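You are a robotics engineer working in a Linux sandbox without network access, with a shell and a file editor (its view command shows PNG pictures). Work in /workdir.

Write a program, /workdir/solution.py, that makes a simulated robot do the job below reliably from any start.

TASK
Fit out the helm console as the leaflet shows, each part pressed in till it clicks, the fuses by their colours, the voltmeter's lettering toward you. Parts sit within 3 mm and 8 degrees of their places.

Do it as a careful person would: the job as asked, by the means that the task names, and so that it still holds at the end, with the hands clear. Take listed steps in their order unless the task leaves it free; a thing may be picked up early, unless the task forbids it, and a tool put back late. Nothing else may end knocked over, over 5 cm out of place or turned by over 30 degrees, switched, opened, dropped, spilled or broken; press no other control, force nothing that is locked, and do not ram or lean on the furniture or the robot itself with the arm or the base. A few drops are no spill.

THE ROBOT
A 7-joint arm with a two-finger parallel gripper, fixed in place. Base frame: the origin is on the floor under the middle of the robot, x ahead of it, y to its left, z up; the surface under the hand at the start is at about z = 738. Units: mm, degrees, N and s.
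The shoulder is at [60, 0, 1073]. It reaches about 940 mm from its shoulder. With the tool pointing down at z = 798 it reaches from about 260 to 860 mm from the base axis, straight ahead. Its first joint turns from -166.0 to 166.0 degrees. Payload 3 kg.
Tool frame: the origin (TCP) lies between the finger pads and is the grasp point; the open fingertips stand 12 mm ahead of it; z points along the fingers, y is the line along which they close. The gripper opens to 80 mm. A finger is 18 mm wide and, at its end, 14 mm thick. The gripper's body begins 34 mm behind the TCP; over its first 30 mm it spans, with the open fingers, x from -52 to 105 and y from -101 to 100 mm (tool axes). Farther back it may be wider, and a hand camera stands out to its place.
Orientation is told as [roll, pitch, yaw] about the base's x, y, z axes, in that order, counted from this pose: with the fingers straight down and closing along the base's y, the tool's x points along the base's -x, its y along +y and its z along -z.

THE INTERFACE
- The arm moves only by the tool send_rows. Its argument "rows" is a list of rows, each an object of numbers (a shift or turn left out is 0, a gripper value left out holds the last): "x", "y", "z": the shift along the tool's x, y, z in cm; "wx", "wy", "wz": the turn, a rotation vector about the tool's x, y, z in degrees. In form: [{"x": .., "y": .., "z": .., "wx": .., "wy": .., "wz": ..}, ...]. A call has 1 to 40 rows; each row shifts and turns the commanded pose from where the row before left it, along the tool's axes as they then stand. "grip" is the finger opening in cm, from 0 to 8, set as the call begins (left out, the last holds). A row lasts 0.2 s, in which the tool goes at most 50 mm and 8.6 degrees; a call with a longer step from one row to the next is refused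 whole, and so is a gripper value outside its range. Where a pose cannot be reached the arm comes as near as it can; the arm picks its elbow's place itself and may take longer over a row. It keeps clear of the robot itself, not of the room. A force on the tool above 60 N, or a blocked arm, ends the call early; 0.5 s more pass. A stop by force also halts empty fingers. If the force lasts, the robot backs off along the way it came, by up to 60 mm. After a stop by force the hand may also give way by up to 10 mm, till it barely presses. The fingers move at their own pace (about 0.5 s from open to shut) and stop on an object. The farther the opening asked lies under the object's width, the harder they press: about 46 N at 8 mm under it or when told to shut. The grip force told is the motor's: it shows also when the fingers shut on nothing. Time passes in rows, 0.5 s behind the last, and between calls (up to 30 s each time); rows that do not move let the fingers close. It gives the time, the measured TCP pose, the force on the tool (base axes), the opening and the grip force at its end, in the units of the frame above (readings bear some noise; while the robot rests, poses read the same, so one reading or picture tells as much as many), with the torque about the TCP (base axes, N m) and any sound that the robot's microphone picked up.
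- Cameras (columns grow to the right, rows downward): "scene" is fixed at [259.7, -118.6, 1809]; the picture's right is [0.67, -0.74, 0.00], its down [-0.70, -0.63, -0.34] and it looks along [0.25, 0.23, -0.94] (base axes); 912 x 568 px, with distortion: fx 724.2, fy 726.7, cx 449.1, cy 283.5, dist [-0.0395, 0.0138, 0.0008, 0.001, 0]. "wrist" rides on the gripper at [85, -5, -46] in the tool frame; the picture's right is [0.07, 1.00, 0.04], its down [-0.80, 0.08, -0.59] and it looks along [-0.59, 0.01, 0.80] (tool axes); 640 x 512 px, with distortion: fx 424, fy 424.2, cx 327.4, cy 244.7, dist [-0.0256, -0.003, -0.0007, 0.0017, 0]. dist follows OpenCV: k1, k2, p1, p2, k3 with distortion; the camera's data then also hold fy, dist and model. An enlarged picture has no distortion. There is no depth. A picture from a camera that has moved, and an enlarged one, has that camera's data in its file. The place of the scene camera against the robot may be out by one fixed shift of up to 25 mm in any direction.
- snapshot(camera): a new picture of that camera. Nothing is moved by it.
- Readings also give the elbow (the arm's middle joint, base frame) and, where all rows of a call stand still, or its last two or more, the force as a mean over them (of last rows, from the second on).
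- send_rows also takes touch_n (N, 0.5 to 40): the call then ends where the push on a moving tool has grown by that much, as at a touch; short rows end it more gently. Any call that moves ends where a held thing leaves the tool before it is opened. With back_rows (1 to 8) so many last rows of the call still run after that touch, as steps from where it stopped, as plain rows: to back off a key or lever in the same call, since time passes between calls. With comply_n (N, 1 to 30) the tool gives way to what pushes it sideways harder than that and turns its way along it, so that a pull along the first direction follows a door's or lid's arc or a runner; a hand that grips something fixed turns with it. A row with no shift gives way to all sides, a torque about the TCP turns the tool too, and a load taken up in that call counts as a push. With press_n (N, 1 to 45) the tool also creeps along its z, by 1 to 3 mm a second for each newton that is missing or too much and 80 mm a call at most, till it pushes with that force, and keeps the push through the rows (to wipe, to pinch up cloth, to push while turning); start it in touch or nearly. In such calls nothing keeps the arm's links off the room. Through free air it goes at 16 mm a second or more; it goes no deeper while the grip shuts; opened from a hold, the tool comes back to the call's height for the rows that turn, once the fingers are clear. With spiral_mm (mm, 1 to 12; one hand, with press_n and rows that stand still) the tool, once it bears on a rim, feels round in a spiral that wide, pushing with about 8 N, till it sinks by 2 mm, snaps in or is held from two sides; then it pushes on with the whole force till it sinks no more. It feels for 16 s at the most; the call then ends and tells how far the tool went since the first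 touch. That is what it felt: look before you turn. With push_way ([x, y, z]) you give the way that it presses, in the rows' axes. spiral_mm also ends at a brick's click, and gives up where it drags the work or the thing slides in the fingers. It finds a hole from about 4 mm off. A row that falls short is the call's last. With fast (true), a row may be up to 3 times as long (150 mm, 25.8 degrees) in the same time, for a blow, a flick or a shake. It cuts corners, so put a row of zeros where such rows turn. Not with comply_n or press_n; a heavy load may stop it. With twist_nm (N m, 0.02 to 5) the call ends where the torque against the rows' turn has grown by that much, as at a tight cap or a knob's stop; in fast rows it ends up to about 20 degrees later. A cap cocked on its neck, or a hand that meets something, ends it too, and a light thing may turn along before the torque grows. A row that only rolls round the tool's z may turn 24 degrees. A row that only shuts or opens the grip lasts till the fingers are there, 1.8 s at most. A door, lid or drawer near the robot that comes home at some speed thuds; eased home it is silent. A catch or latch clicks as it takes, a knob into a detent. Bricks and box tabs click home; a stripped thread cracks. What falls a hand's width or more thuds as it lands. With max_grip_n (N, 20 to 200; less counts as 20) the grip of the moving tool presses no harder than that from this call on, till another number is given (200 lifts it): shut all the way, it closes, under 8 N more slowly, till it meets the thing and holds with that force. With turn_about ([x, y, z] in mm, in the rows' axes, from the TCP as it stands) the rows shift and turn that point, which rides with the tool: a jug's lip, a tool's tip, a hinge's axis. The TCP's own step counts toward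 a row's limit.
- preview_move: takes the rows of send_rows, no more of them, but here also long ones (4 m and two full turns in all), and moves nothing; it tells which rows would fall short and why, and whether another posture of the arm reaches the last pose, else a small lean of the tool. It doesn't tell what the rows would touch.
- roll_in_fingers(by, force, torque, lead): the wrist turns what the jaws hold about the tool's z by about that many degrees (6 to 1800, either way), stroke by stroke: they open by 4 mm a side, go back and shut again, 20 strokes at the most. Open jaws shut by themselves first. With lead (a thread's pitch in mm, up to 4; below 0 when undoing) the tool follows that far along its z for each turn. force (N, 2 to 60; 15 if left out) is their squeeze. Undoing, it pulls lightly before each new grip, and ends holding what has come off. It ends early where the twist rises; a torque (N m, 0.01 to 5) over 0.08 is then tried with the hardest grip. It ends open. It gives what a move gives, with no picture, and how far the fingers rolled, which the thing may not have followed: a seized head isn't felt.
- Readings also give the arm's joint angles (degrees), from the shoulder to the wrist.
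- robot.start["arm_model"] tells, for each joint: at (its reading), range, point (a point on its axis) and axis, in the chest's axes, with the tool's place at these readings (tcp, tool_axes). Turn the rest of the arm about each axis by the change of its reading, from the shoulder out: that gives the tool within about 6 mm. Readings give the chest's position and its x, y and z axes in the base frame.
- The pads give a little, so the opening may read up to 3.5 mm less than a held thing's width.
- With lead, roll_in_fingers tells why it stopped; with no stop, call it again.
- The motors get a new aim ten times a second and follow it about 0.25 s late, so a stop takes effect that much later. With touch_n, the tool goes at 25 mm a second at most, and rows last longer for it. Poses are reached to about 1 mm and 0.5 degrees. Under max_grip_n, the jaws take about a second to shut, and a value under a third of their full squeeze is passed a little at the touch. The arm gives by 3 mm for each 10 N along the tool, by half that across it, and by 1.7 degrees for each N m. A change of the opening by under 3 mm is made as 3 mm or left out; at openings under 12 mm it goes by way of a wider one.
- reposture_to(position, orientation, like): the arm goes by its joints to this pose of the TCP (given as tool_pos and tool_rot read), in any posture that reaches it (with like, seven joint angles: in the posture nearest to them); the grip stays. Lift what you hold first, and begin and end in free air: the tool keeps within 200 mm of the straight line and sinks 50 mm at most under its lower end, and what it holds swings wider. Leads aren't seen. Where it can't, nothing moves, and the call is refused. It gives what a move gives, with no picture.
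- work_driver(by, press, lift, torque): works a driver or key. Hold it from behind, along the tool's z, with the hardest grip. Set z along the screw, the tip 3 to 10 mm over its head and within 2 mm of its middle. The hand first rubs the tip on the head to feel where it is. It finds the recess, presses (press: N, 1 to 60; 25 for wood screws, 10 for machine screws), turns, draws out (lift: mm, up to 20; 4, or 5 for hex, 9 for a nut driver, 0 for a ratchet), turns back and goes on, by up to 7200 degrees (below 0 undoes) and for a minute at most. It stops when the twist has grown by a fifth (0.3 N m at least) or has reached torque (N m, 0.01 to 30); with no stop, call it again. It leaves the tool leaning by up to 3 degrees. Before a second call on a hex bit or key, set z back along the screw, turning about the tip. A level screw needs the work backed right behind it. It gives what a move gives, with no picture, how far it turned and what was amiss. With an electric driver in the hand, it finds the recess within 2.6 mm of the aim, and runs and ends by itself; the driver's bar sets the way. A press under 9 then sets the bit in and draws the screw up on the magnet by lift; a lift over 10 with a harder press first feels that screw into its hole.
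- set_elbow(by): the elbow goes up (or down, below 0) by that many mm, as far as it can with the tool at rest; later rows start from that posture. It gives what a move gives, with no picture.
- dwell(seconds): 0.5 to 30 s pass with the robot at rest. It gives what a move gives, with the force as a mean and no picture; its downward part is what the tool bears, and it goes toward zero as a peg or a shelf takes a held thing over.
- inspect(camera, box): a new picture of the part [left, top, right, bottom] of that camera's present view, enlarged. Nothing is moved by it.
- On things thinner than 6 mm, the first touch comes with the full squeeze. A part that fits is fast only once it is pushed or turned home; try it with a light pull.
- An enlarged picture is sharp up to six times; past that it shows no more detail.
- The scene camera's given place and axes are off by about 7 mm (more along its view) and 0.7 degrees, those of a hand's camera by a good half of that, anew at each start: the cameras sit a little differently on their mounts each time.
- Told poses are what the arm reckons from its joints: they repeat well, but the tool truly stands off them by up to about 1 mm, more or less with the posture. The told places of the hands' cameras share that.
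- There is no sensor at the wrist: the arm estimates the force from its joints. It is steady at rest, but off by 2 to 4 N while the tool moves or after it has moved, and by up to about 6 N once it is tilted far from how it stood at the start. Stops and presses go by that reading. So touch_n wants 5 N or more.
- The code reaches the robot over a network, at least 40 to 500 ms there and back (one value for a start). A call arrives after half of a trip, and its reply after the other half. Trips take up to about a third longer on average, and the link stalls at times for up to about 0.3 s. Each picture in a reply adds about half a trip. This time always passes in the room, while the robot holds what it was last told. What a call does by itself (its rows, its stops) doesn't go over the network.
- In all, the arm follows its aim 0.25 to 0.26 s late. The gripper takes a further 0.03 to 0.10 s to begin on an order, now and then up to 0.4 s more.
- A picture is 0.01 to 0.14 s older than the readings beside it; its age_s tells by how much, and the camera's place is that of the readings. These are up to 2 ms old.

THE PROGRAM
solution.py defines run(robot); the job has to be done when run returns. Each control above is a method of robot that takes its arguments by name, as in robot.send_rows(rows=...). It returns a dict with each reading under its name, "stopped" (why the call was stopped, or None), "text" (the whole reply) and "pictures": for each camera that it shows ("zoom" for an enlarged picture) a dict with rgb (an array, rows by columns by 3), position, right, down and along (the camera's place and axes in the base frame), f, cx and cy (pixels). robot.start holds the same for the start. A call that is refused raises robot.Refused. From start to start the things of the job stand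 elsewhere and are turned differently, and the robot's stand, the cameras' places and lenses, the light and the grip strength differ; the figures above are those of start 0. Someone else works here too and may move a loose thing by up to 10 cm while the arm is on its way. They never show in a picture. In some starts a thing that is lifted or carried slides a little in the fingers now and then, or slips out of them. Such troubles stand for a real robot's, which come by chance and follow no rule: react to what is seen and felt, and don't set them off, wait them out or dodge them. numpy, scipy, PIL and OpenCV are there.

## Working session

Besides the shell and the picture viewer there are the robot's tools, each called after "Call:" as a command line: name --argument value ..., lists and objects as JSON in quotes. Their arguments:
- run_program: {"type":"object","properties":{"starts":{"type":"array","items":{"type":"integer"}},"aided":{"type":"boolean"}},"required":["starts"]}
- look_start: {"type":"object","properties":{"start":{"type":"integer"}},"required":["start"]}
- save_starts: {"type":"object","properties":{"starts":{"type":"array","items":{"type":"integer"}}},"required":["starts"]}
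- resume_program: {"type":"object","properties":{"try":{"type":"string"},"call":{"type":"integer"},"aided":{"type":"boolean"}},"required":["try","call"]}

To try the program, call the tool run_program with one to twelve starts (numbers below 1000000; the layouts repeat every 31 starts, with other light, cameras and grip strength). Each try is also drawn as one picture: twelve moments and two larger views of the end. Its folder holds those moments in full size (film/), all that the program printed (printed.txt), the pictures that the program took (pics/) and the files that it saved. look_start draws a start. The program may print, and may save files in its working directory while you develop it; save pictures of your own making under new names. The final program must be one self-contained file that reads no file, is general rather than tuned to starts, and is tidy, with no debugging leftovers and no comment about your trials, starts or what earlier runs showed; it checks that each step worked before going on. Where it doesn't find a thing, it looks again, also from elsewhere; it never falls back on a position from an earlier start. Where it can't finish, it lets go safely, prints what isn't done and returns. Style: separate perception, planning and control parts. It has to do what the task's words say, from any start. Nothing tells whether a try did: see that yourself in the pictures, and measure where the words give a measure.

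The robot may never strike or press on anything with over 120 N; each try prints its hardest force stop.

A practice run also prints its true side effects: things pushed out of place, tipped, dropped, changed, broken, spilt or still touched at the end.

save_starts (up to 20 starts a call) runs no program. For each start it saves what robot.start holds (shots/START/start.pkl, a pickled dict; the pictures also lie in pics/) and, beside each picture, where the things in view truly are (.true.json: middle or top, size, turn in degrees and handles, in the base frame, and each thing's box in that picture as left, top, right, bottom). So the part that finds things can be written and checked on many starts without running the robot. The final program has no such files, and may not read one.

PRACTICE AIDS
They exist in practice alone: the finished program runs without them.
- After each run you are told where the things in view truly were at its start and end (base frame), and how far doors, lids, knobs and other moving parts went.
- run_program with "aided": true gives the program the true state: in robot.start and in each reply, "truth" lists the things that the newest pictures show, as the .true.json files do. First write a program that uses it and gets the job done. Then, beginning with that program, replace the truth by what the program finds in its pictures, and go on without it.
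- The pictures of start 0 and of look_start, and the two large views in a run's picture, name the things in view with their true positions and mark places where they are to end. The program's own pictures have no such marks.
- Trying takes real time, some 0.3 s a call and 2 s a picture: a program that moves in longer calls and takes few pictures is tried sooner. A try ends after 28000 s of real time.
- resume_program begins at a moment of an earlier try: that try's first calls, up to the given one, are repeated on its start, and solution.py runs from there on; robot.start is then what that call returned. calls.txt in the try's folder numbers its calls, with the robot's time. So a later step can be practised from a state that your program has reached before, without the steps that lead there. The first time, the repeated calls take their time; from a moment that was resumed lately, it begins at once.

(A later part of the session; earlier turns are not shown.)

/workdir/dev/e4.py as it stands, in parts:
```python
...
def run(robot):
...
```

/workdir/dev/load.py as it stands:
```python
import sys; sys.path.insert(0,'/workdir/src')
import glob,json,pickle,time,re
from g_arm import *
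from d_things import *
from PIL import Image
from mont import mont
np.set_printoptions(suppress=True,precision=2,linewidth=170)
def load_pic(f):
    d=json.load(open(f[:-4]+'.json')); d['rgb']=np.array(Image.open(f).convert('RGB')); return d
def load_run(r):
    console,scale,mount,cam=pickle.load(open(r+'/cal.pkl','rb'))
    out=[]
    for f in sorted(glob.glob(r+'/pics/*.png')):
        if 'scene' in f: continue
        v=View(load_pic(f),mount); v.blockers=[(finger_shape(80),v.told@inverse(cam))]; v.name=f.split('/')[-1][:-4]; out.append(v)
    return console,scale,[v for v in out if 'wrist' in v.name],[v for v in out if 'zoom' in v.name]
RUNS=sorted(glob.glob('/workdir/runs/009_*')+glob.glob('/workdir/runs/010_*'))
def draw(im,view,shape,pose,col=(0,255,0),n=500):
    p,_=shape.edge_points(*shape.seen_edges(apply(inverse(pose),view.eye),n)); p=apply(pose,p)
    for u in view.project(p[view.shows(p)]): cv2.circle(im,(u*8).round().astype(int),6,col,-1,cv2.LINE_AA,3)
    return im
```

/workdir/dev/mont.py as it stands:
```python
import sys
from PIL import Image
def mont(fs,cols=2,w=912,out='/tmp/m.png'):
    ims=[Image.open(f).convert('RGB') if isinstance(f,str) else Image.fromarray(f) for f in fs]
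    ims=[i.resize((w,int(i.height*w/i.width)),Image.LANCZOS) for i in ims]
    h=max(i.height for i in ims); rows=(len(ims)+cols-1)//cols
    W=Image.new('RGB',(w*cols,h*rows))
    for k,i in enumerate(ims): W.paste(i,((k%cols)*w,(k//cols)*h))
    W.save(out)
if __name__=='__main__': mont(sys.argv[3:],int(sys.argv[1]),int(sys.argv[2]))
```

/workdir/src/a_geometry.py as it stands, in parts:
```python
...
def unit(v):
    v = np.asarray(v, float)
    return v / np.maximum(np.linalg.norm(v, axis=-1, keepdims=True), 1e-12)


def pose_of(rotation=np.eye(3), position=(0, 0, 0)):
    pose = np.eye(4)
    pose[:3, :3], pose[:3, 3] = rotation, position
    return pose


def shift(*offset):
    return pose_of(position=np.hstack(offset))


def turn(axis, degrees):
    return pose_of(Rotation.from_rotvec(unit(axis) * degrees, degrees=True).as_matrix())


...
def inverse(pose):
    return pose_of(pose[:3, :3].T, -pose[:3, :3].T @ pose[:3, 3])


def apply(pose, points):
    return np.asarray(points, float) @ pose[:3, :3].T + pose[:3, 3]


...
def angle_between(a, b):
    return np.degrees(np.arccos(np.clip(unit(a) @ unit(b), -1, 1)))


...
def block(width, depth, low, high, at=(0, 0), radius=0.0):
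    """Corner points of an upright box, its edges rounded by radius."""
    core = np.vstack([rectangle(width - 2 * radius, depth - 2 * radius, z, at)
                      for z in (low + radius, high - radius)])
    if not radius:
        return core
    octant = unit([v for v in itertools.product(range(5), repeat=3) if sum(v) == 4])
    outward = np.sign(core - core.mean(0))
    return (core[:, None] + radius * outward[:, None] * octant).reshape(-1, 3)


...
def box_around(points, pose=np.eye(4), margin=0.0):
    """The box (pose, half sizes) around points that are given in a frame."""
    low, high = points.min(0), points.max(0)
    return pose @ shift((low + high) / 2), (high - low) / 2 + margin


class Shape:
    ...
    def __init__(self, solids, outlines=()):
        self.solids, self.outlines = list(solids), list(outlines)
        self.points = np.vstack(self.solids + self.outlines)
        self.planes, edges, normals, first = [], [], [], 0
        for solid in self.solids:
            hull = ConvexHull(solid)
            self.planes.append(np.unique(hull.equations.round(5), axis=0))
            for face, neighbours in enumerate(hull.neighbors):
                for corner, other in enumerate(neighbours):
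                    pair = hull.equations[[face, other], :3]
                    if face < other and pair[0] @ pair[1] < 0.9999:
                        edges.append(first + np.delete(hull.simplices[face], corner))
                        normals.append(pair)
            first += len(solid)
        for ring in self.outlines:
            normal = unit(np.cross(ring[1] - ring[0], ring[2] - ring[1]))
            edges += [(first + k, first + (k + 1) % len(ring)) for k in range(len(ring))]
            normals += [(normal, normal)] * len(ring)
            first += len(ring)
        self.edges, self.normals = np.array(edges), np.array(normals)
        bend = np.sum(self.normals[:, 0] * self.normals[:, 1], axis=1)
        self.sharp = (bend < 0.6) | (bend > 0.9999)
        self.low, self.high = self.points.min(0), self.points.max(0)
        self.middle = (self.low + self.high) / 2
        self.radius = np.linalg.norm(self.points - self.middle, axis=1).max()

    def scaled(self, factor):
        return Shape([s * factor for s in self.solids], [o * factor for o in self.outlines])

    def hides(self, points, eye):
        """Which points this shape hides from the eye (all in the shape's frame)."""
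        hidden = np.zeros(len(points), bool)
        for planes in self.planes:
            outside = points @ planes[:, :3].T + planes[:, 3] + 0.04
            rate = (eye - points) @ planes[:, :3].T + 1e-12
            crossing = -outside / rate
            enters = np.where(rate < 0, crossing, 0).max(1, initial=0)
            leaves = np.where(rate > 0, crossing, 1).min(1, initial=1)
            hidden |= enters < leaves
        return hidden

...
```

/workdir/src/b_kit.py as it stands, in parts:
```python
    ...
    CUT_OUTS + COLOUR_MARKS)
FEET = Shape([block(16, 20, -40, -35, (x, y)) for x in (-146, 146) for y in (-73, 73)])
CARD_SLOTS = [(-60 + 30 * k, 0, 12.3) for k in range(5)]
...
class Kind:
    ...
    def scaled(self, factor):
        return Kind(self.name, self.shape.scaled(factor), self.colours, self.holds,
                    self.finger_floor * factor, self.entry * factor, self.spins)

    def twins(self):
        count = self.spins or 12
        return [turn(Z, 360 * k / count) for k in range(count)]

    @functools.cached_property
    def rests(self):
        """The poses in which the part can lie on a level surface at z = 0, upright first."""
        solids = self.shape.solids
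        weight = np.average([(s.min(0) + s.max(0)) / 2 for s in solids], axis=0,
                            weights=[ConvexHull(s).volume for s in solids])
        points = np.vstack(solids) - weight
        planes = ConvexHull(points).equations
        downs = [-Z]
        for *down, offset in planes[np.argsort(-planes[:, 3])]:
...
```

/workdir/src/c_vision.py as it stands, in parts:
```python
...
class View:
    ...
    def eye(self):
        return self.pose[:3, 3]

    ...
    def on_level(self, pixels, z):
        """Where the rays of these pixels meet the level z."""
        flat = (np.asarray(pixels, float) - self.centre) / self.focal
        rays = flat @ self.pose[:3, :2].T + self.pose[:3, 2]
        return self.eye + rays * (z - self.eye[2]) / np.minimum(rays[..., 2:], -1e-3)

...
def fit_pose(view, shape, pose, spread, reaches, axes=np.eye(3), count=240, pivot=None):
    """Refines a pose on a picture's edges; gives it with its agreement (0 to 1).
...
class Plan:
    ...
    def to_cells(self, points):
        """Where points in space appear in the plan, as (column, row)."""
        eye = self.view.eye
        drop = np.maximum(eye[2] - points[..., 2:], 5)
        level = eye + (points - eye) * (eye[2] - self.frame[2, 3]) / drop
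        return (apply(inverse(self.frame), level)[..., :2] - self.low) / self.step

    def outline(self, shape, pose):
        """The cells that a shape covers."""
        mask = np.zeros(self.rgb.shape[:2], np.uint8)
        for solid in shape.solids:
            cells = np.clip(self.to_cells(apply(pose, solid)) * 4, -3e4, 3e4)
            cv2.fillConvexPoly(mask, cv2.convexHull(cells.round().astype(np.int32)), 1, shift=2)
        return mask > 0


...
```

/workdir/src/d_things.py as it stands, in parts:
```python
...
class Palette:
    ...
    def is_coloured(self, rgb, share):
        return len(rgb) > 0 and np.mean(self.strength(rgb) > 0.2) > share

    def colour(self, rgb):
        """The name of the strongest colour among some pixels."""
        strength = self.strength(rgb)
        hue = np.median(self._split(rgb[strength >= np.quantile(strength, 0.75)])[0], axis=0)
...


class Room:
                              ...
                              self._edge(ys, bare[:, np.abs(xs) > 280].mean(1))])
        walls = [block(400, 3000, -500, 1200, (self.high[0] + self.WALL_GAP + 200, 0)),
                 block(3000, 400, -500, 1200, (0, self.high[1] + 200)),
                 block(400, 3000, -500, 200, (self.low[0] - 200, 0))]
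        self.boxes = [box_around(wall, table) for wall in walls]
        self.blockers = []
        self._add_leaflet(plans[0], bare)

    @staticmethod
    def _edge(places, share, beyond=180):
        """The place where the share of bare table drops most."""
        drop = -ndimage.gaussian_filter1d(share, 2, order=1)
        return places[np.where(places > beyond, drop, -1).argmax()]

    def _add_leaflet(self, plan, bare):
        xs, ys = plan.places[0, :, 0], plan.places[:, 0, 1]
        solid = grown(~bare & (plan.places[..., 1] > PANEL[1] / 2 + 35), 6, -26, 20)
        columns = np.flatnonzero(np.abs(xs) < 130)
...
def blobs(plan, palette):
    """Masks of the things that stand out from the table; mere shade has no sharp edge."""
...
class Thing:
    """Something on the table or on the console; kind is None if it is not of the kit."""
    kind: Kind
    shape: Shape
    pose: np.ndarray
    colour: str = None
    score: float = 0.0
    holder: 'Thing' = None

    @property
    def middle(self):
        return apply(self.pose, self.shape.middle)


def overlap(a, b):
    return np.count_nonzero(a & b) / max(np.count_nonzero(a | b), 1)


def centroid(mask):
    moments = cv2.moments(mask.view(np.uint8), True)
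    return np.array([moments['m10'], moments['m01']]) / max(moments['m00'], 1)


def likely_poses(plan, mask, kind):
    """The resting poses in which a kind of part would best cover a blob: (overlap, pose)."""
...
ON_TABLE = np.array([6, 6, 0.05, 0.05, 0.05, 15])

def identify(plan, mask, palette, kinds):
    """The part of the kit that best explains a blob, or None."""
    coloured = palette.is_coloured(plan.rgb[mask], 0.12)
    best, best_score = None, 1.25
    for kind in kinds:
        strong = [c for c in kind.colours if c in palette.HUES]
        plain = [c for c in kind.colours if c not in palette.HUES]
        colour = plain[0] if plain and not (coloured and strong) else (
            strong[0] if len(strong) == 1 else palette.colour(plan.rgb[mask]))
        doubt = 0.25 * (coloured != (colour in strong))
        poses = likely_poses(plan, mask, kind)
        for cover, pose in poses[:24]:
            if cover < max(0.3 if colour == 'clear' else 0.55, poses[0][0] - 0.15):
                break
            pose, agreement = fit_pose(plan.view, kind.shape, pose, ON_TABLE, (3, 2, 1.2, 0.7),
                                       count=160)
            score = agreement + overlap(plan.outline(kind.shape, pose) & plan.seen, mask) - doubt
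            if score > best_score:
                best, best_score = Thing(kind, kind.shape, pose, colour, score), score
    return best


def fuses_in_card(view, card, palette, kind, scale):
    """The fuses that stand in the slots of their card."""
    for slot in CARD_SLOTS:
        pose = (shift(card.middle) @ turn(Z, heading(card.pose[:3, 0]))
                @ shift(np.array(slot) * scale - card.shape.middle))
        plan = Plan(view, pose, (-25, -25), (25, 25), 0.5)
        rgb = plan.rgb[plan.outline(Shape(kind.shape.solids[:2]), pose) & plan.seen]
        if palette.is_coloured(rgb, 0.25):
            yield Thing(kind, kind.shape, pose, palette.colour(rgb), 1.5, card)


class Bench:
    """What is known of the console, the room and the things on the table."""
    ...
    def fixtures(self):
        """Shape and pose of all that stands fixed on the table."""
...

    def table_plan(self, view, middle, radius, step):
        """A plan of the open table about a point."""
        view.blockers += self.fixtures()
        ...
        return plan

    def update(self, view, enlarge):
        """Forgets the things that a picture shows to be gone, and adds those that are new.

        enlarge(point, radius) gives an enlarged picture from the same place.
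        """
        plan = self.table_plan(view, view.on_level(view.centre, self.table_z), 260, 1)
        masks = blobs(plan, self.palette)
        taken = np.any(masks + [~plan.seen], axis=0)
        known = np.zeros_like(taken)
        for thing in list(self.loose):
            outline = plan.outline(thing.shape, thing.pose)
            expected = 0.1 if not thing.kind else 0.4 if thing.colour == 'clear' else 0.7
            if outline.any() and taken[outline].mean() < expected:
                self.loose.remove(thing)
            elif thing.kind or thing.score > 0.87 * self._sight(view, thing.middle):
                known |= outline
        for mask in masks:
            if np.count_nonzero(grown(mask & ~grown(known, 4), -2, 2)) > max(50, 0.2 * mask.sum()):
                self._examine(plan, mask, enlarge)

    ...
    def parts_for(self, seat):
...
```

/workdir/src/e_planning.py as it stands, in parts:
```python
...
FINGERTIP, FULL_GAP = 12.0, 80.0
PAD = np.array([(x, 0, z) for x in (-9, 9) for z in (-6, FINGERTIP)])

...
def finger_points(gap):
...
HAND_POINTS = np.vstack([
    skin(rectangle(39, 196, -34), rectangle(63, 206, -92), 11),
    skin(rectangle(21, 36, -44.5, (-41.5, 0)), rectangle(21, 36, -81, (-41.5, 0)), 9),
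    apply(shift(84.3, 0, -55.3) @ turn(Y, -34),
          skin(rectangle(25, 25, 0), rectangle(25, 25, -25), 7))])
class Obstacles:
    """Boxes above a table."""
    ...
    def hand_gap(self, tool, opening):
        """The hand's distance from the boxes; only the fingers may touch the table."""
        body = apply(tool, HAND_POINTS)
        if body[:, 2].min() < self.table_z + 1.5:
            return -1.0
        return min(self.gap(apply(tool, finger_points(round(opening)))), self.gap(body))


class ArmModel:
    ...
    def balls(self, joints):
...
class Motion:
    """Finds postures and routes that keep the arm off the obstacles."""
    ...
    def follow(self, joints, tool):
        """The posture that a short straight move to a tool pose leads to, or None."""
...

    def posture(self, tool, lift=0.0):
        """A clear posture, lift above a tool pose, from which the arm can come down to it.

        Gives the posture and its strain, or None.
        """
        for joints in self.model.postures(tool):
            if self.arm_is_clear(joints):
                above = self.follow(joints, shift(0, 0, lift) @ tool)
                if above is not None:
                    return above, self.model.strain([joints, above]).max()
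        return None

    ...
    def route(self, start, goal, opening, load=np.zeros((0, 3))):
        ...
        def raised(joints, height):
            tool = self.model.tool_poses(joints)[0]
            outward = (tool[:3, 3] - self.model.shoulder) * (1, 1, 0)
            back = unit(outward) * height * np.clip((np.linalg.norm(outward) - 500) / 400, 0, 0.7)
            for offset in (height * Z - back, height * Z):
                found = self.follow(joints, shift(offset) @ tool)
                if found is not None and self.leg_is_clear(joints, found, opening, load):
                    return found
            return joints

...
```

View /tmp/m.png

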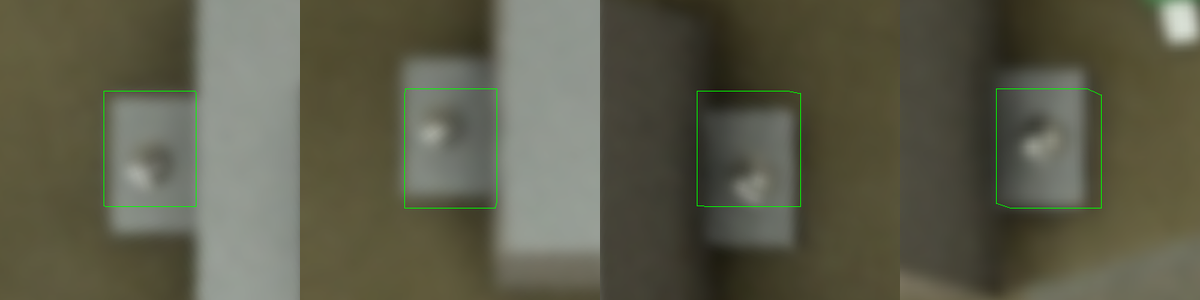

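```bash
cd /workdir; sed -i 's/block(16, 20, -40, -35, (x, y)) for x in (-146, 146) for y in (-73, 73)/block(16, 24, -40, -35, (x, y)) for x in (-146, 146) for y in (-69, 69)/' src/b_kit.py
python3 - <<'E'
s=open('src/e_planning.py').read()
s=s.replace('''    def posture(self, tool, lift=0.0):
        """A clear posture, lift above a tool pose, from which the arm can come down to it.
''','''    def posture(self, tool, offset=(0, 0, 0)):
        """A clear posture at an offset from a tool pose, from which the arm can go on to it.
''').replace("self.follow(joints, shift(0, 0, lift) @ tool)","self.follow(joints, shift(offset) @ tool)")
s=s.replace('''        body = apply(tool, HAND_POINTS)
        if body[:, 2].min() < self.table_z + 1.5:
            return -1.0
        return min(self.gap(apply(tool, finger_points(round(opening)))), self.gap(body))
''','''        body, fingers = apply(tool, HAND_POINTS), apply(tool, finger_points(round(opening)))
        if min(body[:, 2].min() - 1, fingers[:, 2].min() + 0.5) < self.table_z:
            return -1.0
        return min(self.gap(fingers), self.gap(body))

    @classmethod
    def of(cls, bench, without=None, also=()):
        """All that stands on the bench and around it."""
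        fixed = [(bench.shape, bench.console), (bench.feet, bench.console)]
        things = [(t.shape, t.pose) for t in (*bench.loose, *bench.fitted, *also) if t is not without]
        return cls(bench.table_z, bench.room.boxes + [
            box_around(solid, pose) for shape, pose in fixed + things for solid in shape.solids])
''')
s=s.replace("PAD = np.array([(x, 0, z) for x in (-9, 9) for z in (-6, FINGERTIP)])","PAD = np.array([(-9, -6), (9, -6), (9, FINGERTIP), (-9, FINGERTIP)])     # its corners' x and z")
open('src/e_planning.py','w').write(s)
E
cat > src/f_grasps.py <<'E'
from e_planning import *  # BUILD-DROP


# ======================================================================================
# Planning: grasps, and carrying a part to its seat or to a better place
# ======================================================================================

LEANS = (0, 10, 20, 28, 34, 40, 45, 49, 52, 55, 58)
PICK_HOVER, PLACE_HOVER = 65, 60


@dataclass(eq=False)
class Grasp:
    tool: np.ndarray        # the tool's pose in the part's frame
    width: float
    cost: float
    on_table: bool          # the part is so thin that the fingertips have to feel for the table


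@dataclass(eq=False)
class Stop:
    """One end of a carry: the part's pose there, and the posture from which the hand goes in."""
    pose: np.ndarray
    posture: np.ndarray
    opening: float
    cost: float
    proud: float = 0.0      # how far above that pose the hand has to let go


@dataclass(eq=False)
class Carry:
    thing: Thing
    grasp: Grasp
    pick: Stop
    place: Stop
    to_seat: bool


def way_out(tool):
    """The direction from which the hand comes to a part: between the vertical and its own axis."""
    return unit(Z - tool[:3, 2])


def held_face(kind, axis, solid):
    """The points of what the fingers hold, its width, and how low and high they may reach."""
    shape = kind.shape
    if solid is None:
        foot = shape.points[shape.points[:, 2] < shape.low[2] + 0.1]
        return foot * (1, 1, 0) + shape.middle * Z, np.ptp(shape.points[:, 2]), -np.inf, np.inf
    face = shape.solids[solid]
    width, level = np.ptp(face[:, axis]), face[:, 2].mean()
    wider = [s[:, 2] for s in shape.solids if np.ptp(s[:, axis]) > width + 2]
    return (face, width, max((z.max() + 1 for z in wider if z.mean() < level), default=-np.inf),
            min((z.min() - 1 for z in wider if z.mean() > level), default=np.inf))


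def grasps(kind, up, height, to_fit):
    """The ways to take a part whose origin lies at a height above its support, best first.

    up: the vertical in the part's frame; to_fit: whether its lower end has to stay free.
    """
    thin = np.ptp(kind.shape.points @ up) < 8
    spins = range(0, 180, 15) if not kind.spins and abs(up[2]) > 0.9 else [0]
    found = []
    for rank, (axis, solid) in enumerate(kind.holds):
        face, width, floor, ceiling = held_face(kind, axis, solid)
        if abs(up[axis]) > 0.2 or (to_fit and solid is None):
            continue
        floor = max(floor, kind.finger_floor) if to_fit else floor
        middle, closing = (face.min(0) + face.max(0)) / 2, np.eye(3)[axis]
        pads = np.array([(x, 0, z) for x in (-9, 9) for z in (-12, FINGERTIP)])
        for side, lean in itertools.product((1, -1), {*LEANS, *np.negative(LEANS)}):
            along = apply(turn(closing, lean), unit(closing * up[axis] - up))
            axes = np.column_stack([np.cross(side * closing, along), side * closing, along])
            lowest = min(np.min(finger_points(round(width) + 8) @ axes.T @ up) - (0 if thin else 2),
                         np.min(HAND_POINTS @ axes.T @ up) - (1.1 if thin else 3.5))
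            levels = pads @ axes[2]
            limits = [(up, -height - lowest), (Z, floor - levels.min()), (-Z, levels.max() - ceiling)]
            place = middle - 3 * along
            for normal, least in limits * 3:
                slide = normal - closing * normal[axis]
                place = place + slide * max(0, least - normal @ place) / max(slide @ slide, 0.1)
            outline = cv2.convexHull(((face - place) @ axes[:, ::2]).astype(np.float32))
            area = cv2.intersectConvexConvex(outline, PAD.astype(np.float32))[0]
            share = area / min(cv2.contourArea(outline), 200)
            if share > 0.25 and all(normal @ place > least - 0.1 for normal, least in limits):
                cost = (abs(lean) / 30 + 2 * max(0, 0.8 - share) + 0.1 * rank
                        + (solid is None) * (2 if thin else 0.5))
                found += [Grasp(turn(Z, spin) @ pose_of(axes, place), width, cost, thin)
                          for spin in spins]
    return sorted(found, key=lambda grasp: grasp.cost)


class CarryPlanner:
    """Plans the next carry of one part: to its seat if it can be, else to a better place."""

    def __init__(self, model, bench, thing, seat, also=()):
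        self.bench, self.thing, self.seat, self.kind = bench, thing, seat, thing.kind
        self.obstacles = Obstacles.of(bench, thing, also)
        self.motion = Motion(model, self.obstacles)
        self.seated = {}

    def grasps_at(self, pose, to_fit, holder=None):
        support = apply(holder.pose, holder.shape.points)[:, 2].max() if holder else self.bench.table_z
        return grasps(self.kind, pose[2, :3], pose[2, 3] - support, to_fit)

    def on_table(self, pose, grasp):
        """The stop for taking the part from a pose on the table, or leaving it there; or None."""
        tool = pose @ grasp.tool
        for spare in (12, 7):
            opening, gap = grasp.width + spare, np.inf
            for back in np.linspace(0, PICK_HOVER, 6):
                gap = min(gap, self.obstacles.hand_gap(shift(back * way_out(tool)) @ tool, opening))
                if gap < 1.5:
                    break
            if gap > 5 or (gap > 1.5 and spare == 7):
                found = self.motion.posture(tool, PICK_HOVER * way_out(tool))
                return found and Stop(pose, found[0], opening, found[1] + max(0, 10 - gap) / 4)
        return None

    def at_seat(self, grasp):
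        """The stop for fitting the part in a grasp, or None."""
        if grasp not in self.seated:
            stops, opening = [], grasp.width + 6
            for twin in self.kind.twins():
                pose = self.bench.console @ shift(self.seat.place) @ twin
                for proud in np.linspace(0, 0.6 * self.kind.entry, 9):
                    tool = shift(0, 0, proud) @ pose @ grasp.tool
                    if all(self.obstacles.hand_gap(shift(0, 0, up) @ tool, opening) > margin
                           for up, margin in ((0, 0.6 if grasp.on_table else 1), (12, 2))):
                        found = self.motion.posture(tool, (PLACE_HOVER - proud) * Z)
                        if found:
                            cost = found[1] + (proud > 0) + 2 * proud / self.kind.entry
                            stops.append(Stop(pose, found[0], opening, cost, proud))
                        break
            self.seated[grasp] = min(stops, key=lambda stop: stop.cost, default=None)
        return self.seated[grasp]

    def straight_to_seat(self, pose, options, limit):
        """The best carry from a pose to the seat with one of some grasps, if under a cost."""
        best = None
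        for grasp in options:
            pick = grasp.cost < limit and self.on_table(pose, grasp)
            place = pick and grasp.cost + pick.cost < limit and self.at_seat(grasp)
            if place and grasp.cost + pick.cost + place.cost < limit:
                best = Carry(self.thing, grasp, pick, place, True)
                limit = grasp.cost + pick.cost + place.cost - 0.25
        return best

    def free_spots(self):
        """Places on the table with room around them, within easy reach, best first."""
        room, spots = self.bench.room, []
        for x, y in itertools.product(*(np.arange(a + 60, b - 60, 25)
                                        for a, b in zip(room.low, room.high))):
            spot = apply(self.bench.table, (x, y, 0))
            space = self.obstacles.gap(spot[None] + 2 * Z, cap=140) - self.kind.shape.radius
            reach = np.linalg.norm((spot - self.motion.model.shoulder)[:2])
            if space > 15 and 330 < reach < 680:
                detour = np.linalg.norm(spot - self.thing.middle)
                spots.append((0.2 * abs(reach - 480) + 0.06 * detour - space, spot))
        chosen = []
        for _, spot in sorted(spots, key=lambda s: s[0]):
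            if all(np.linalg.norm(spot - other) > 60 for other in chosen):
                chosen.append(spot)
        return chosen[:10]

    def picks(self):
        """The grasps in which the part can be lifted from where it lies, with their stops."""
        options = self.grasps_at(self.thing.pose, False, self.thing.holder)
        return ((grasp, stop) for grasp in options if (stop := self.on_table(self.thing.pose, grasp)))

    def to_better_place(self):
        """A carry that leaves the part where, and lying how, it is easier to fit."""
        kind, picks, options = self.kind, list(self.picks()), []
        open_table = Obstacles(0, [])
        for rest in kind.rests if kind.stands else kind.rests[1:]:
            onward = grasps(kind, rest[2, :3], rest[2, 3], True)
            onward = list(itertools.islice(filter(self.at_seat, onward), 6))
            toll = min((g.cost + self.at_seat(g).cost for g in onward), default=20)
            for twin, (grasp, pick) in itertools.product((0, 180)[:kind.spins or 2], picks):
                lying = rest @ turn(Z, twin)
                tool = lying @ grasp.tool
                if abs(tool[2, 1]) < 0.2 and open_table.hand_gap(tool, grasp.width + 8) > 0:
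                    cost = grasp.cost + pick.cost + toll + angle_between(tool[:3, 2], -Z) / 30
                    options.append((cost, grasp, pick, lying, onward, toll))
        spots = self.free_spots()
        for slack in (1, 4):
            for _, grasp, pick, lying, onward, toll in sorted(options, key=lambda o: o[0])[:12]:
                for spot, yaw in itertools.product(spots, range(0, 360, 20)):
                    pose = shift(spot) @ turn(Z, yaw) @ lying
                    place = self.on_table(pose, grasp)
                    if place and place.cost < slack and (
                            not onward or self.straight_to_seat(pose, onward, toll + slack)):
                        return Carry(self.thing, grasp, pick, place, False)
        return None

    def plan(self):
        options = self.grasps_at(self.thing.pose, True, self.thing.holder)
        direct = self.straight_to_seat(self.thing.pose, options, np.inf)
        if direct and direct.pick.cost < 2.5:
            return direct
        staged = self.to_better_place()
        return staged if staged and not (direct and direct.pick.cost < staged.pick.cost + 1) else direct
E
python3 - <<'E'
s=open('/workdir/src/b_kit.py').read()
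s=s.replace('''    @functools.cached_property
    def rests''','''    @property
    def stands(self):
        """Whether its lower end is wide enough to stand on."""
        foot = self.shape.points[self.shape.points[:, 2] < self.shape.low[2] + 0.1]
        return np.ptp(foot[:, :2], axis=0).min() > 4

    @functools.cached_property
    def rests''')
open('/workdir/src/b_kit.py','w').write(s)
E
cd dev; cat > t15.py <<'E'
from load import *
from f_grasps import *
import copy
for r in RUNS[1:]:
    c,s,W,Zs=load_run(r); t=time.time()
    b=Bench(c,s,[W[2],W[1]]+W[3:10]); n=[0,0]
    for v in W[10:]:
        def enlarge(at,rad):
            n[0]+=1
            z=min(Zs,key=lambda z:np.linalg.norm(z.on_level(z.size/2,at[2])-at))
            if np.linalg.norm(z.on_level(z.size/2,at[2])-at)>14: z=v; n[1]+=1
            z=copy.copy(z); z.blockers=z.blockers[:1]; return z
        b.update(v,enlarge)
    miss=[str(x) for st in b.steps for x in st if len(b.parts_for(x))!=sum(str(y)==str(x) for y in st)]
    print(r[-7:],[x.colour[0] for x in b.steps[0]],n,len(b.loose),miss,round(time.time()-t))
    pickle.dump(b,open(r+'/bench.pkl','wb'))
E
python3 t15.py
```

```text
start11 ['g', 'r', 'y', 'b', 'r'] [23, 2] 24 ['black boot', 'red rocker'] 37
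start13 ['g', 'r', 'y', 'b', 'r'] [24, 5] 24 ['red rocker'] 35
start16 ['g', 'r', 'y', 'b', 'r'] [23, 2] 23 ['blue fuse'] 32
start18 ['g', 'r', 'y', 'b', 'r'] [24, 2] 23 ['clear cover', 'red rocker'] 30
start21 ['g', 'r', 'y', 'b', 'r'] [21, 3] 24 [] 27
start23 ['g', 'r', 'y', 'b', 'r'] [25, 3] 24 [] 33
start26 ['g', 'r', 'y', 'b', 'r'] [25, 4] 23 ['black boot', 'black rocker', 'black rocker', 'black rocker', 'red rocker'] 32
_start3 ['g', 'r', 'y', 'b', 'r'] [24, 1] 23 ['clear cover'] 30
```

```bash
cd /workdir/dev; cat > t16.py <<'E'
from load import *
from f_grasps import *
import copy,cProfile,pstats
ims=[]
def go():
  for r in [x for x in RUNS if any(x.endswith('start'+a) for a in sys.argv[1:])]:
    c,s,W,Zs=load_run(r); t=time.time()
    b=Bench(c,s,[W[2],W[1]]+W[3:10])
    rec=b.recognise
    def rec2(view,mid,rad):
        f=rec(view,mid,rad)
        if not f:
            plan=b.table_plan(view,mid,rad,max(.5,rad/90)); im=plan.rgb.astype(np.uint8); im[~plan.seen]//=2
            for m in blobs(plan,b.palette): cv2.drawContours(im,cv2.findContours(m.view(np.uint8),0,1)[0],-1,(0,0,255),1)
            ims.append(im)
        return f
    b.recognise=rec2
    for k,v in enumerate(W[10:]):
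        def enlarge(at,rad):
            z=min(Zs,key=lambda z:np.linalg.norm(z.on_level(z.size/2,at[2])-at))
            if np.linalg.norm(z.on_level(z.size/2,at[2])-at)>14 or np.linalg.norm(z.eye-v.eye)>5: z=v
            z=copy.copy(z); z.blockers=z.blockers[:1]; return z
        old=list(b.loose); b.update(v,enlarge)
        for t in old:
            if t not in b.loose and t.kind: print(r[-7:],k,'removed',t.colour,t.kind.name,round(t.score,2))
    print([str(x) for st in b.steps for x in st if len(b.parts_for(x))!=sum(str(y)==str(x) for y in st)],[(t.colour,t.kind.name,round(t.score,2),apply(inverse(c),t.middle).round()) for t in b.loose if t.kind and t.score<1.5])
cProfile.run('go()','/tmp/prof'); pstats.Stats('/tmp/prof').sort_stats('tottime').print_stats(7)
mont(ims,10,180)
E
python3 t16.py 11 18 26 | grep -v '^$' | cut -c1-400
```

```text
['black boot', 'black rocker', 'black rocker', 'black rocker', 'red rocker'] [('black', 'rocker', np.float64(1.27), array([-502.,   92.,  -29.])), ('red', 'rocker', np.float64(1.27), array([-621.,  134.,  -29.]))]
['clear cover', 'red rocker'] [('black', 'relay', np.float64(1.46), array([-164.,   11.,  -25.])), ('red', 'fuse', np.float64(1.48), array([277., -56., -37.]))]
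start26 2 removed black rocker 1.54
start26 3 removed black boot 1.91
['black voltmeter', 'black boot', 'black rocker', 'black rocker', 'black rocker', 'red rocker'] [('black', 'voltmeter', np.float64(1.38), array([-480.,   64.,  -16.])), ('red', 'rocker', np.float64(1.44), array([-627.,  146.,  -29.]))]
Mon Jan  4 19:15:55 2027    /tmp/prof
         38185617 function calls (38185142 primitive calls) in 132.185 seconds
   Ordered by: internal time
   List reduced from 842 to 7 due to restriction <7>
   ncalls  tottime  percall  cumtime  percall filename:lineno(function)
   129677   21.237    0.000   31.220    0.000 /workdir/src/a_geometry.py:144(hides)
  1680182   14.901    0.000   14.901    0.000 {method 'reduce' of 'numpy.ufunc' objects}
   132051    8.600    0.000    8.600    0.000 {moments}
  1130596    6.101    0.000    6.390    0.000 /workdir/src/a_geometry.py:51(apply)
   343364    4.886    0.000    9.634    0.000 /workdir/src/c_vision.py:164(to_cells)
    25930    3.839    0.000   64.194    0.002 /workdir/src/c_vision.py:74(__init__)
    78020    3.834    0.000    3.834    0.000 {remap}
```

View /tmp/m.png

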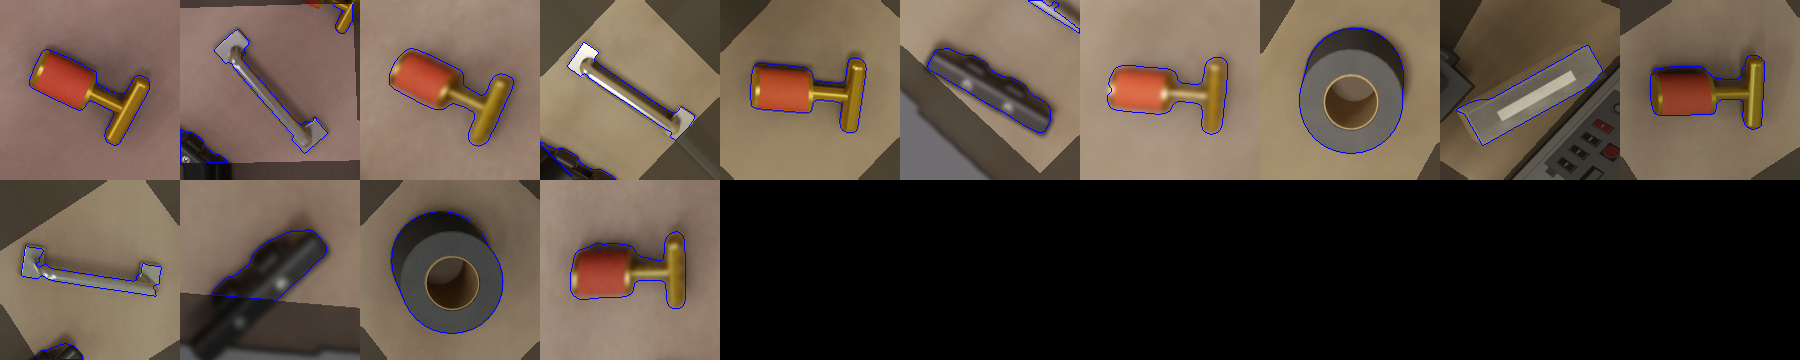

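```bash
cd /workdir; python3 - <<'E'
s=open('src/a_geometry.py').read()
s=s.replace('''        hidden = np.zeros(len(points), bool)
        for planes in self.planes:
''','''        hidden = np.zeros(len(points), bool)
        if not len(points):
            return hidden
        middle = points.mean(0)
        span, off_ray = np.linalg.norm(points - middle, axis=1).max(), self.balls[:, :3] - middle
        off_ray -= np.outer(np.maximum(off_ray @ unit(eye - middle), 0), unit(eye - middle))
        for near in np.flatnonzero(np.linalg.norm(off_ray, axis=1) < span + self.balls[:, 3]):
            planes = self.planes[near]
''')
s=s.replace('''        self.radius = np.linalg.norm(self.points - self.middle, axis=1).max()
''','''        self.radius = np.linalg.norm(self.points - self.middle, axis=1).max()
        self.balls = np.array([(*s.mean(0), np.linalg.norm(s - s.mean(0), axis=1).max())
                               for s in self.solids])
''')
s=s.replace("itertools.product(range(5), repeat=3) if sum(v) == 4])","itertools.product(range(5), repeat=3)\n                   if sum(v) == min(4, 1 + round(radius * 1.3))])")
open('src/a_geometry.py','w').write(s)

s=open('src/c_vision.py').read()
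s=s.replace('''        for solid in shape.solids:
            cells = np.clip(self.to_cells(apply(pose, solid)) * 4, -3e4, 3e4)
            cv2.fillConvexPoly(mask, cv2.convexHull(cells.round().astype(np.int32)), 1, shift=2)
''','''        cells = np.clip(self.to_cells(apply(pose, shape.points)) * 4, -3e4, 3e4)
        ends = np.cumsum([len(solid) for solid in shape.solids])
        for corners in np.split(cells.round().astype(np.int32), ends)[:-1]:
            cv2.fillConvexPoly(mask, cv2.convexHull(corners), 1, shift=2)
''')
open('src/c_vision.py','w').write(s)

s=open('src/d_things.py').read()
a=s.index("def identify("); b=s.index("def fuses_in_card")
s=s[:a]+'''def fit_on_table(view, shape, pose):
    """Refines the place and the turn of a thing that rests on the table."""
    return fit_pose(view, shape, pose, ON_TABLE, (7, 5) * int(shape.radius > 50) + (3, 2, 1.2, 0.7),
                    count=180)


def identify(plan, mask, palette, kinds):
    """The part of the kit that best explains a blob, or None."""
    coloured, hue = palette.is_coloured(plan.rgb[mask], 0.12), palette.colour(plan.rgb[mask])
    guesses = []
    for kind in kinds:
        plain = next((c for c in kind.colours if c not in palette.HUES), None)
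        colour = hue if hue in kind.colours and (coloured or not plain) else plain
        doubt = 0.25 * (coloured != (colour == hue)) - 0.1 * (colour == 'clear')
        if colour:
            guesses += [(cover - doubt, doubt, kind, colour, pose)
                        for cover, pose in likely_poses(plan, mask, kind)[:24]]
    best, least = None, max([0.75] + [guess[0] for guess in guesses]) - 0.25
    for promise, doubt, kind, colour, pose in sorted(guesses, key=lambda guess: -guess[0]):
        if promise > least + (0.15 if best and best.score > 1.6 else 0):
            pose, agreement = fit_on_table(plan.view, kind.shape, pose)
            score = agreement + overlap(plan.outline(kind.shape, pose) & plan.seen, mask) - doubt
            if score > (best.score if best else 1.25):
                best = Thing(kind, kind.shape, pose, colour, score)
    return best


'''+s[b:]
s=s.replace('''            expected = 0.1 if not thing.kind else 0.4 if thing.colour == 'clear' else 0.7
            if outline.any() and taken[outline].mean() < expected:
                self.loose.remove(thing)
''','''            doubtful = outline.any() and taken[outline].mean() < (0.7 if thing.kind else 0.1)
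            if doubtful and not (thing.kind and self.confirm(thing, enlarge)):
                self.loose.remove(thing)
''')
s=s.replace('''    @staticmethod
    def _sight(''','''    def confirm(self, thing, enlarge):
        """Looks closely at a known thing; tells whether it is there, and corrects its pose."""
        view = enlarge(thing.middle, thing.shape.radius + 6)
        view.blockers += self.fixtures() + [(t.shape, t.pose) for t in [thing.holder] if t]
        pose, agreement = fit_on_table(view, thing.shape, thing.pose)
        if agreement > 0.5:
            thing.pose = pose
        return agreement > 0.5

    @staticmethod
    def _sight(''')
s=s.replace("""    moments = cv2.moments(mask.view(np.uint8), True)
""","""    moments = cv2.moments(mask.view(np.uint8))
""")
open('src/d_things.py','w').write(s)
E
cd dev; cat > t17.py <<'E'
from load import *
ims=[]
for a,ks in (('26',(2,3)),('11',(2,5)),('3',(6,)),('16',(5,))):
    r=[x for x in RUNS if x.endswith('start'+a)][0]
    c,s,W,Zs=load_run(r); b=Bench(c,s,[W[2],W[1]]+W[3:10])
    for k in ks:
        v=W[10+k]; plan=b.table_plan(v,v.on_level(v.centre,b.table_z),260,1); im=plan.rgb.astype(np.uint8); im[~plan.seen]//=2
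        for m in blobs(plan,b.palette): cv2.drawContours(im,cv2.findContours(m.view(np.uint8),0,1)[0],-1,(0,255,255),1)
        ims.append(im)
mont(ims,3,560)
E
python3 t17.py
```

```text
(no output)
```

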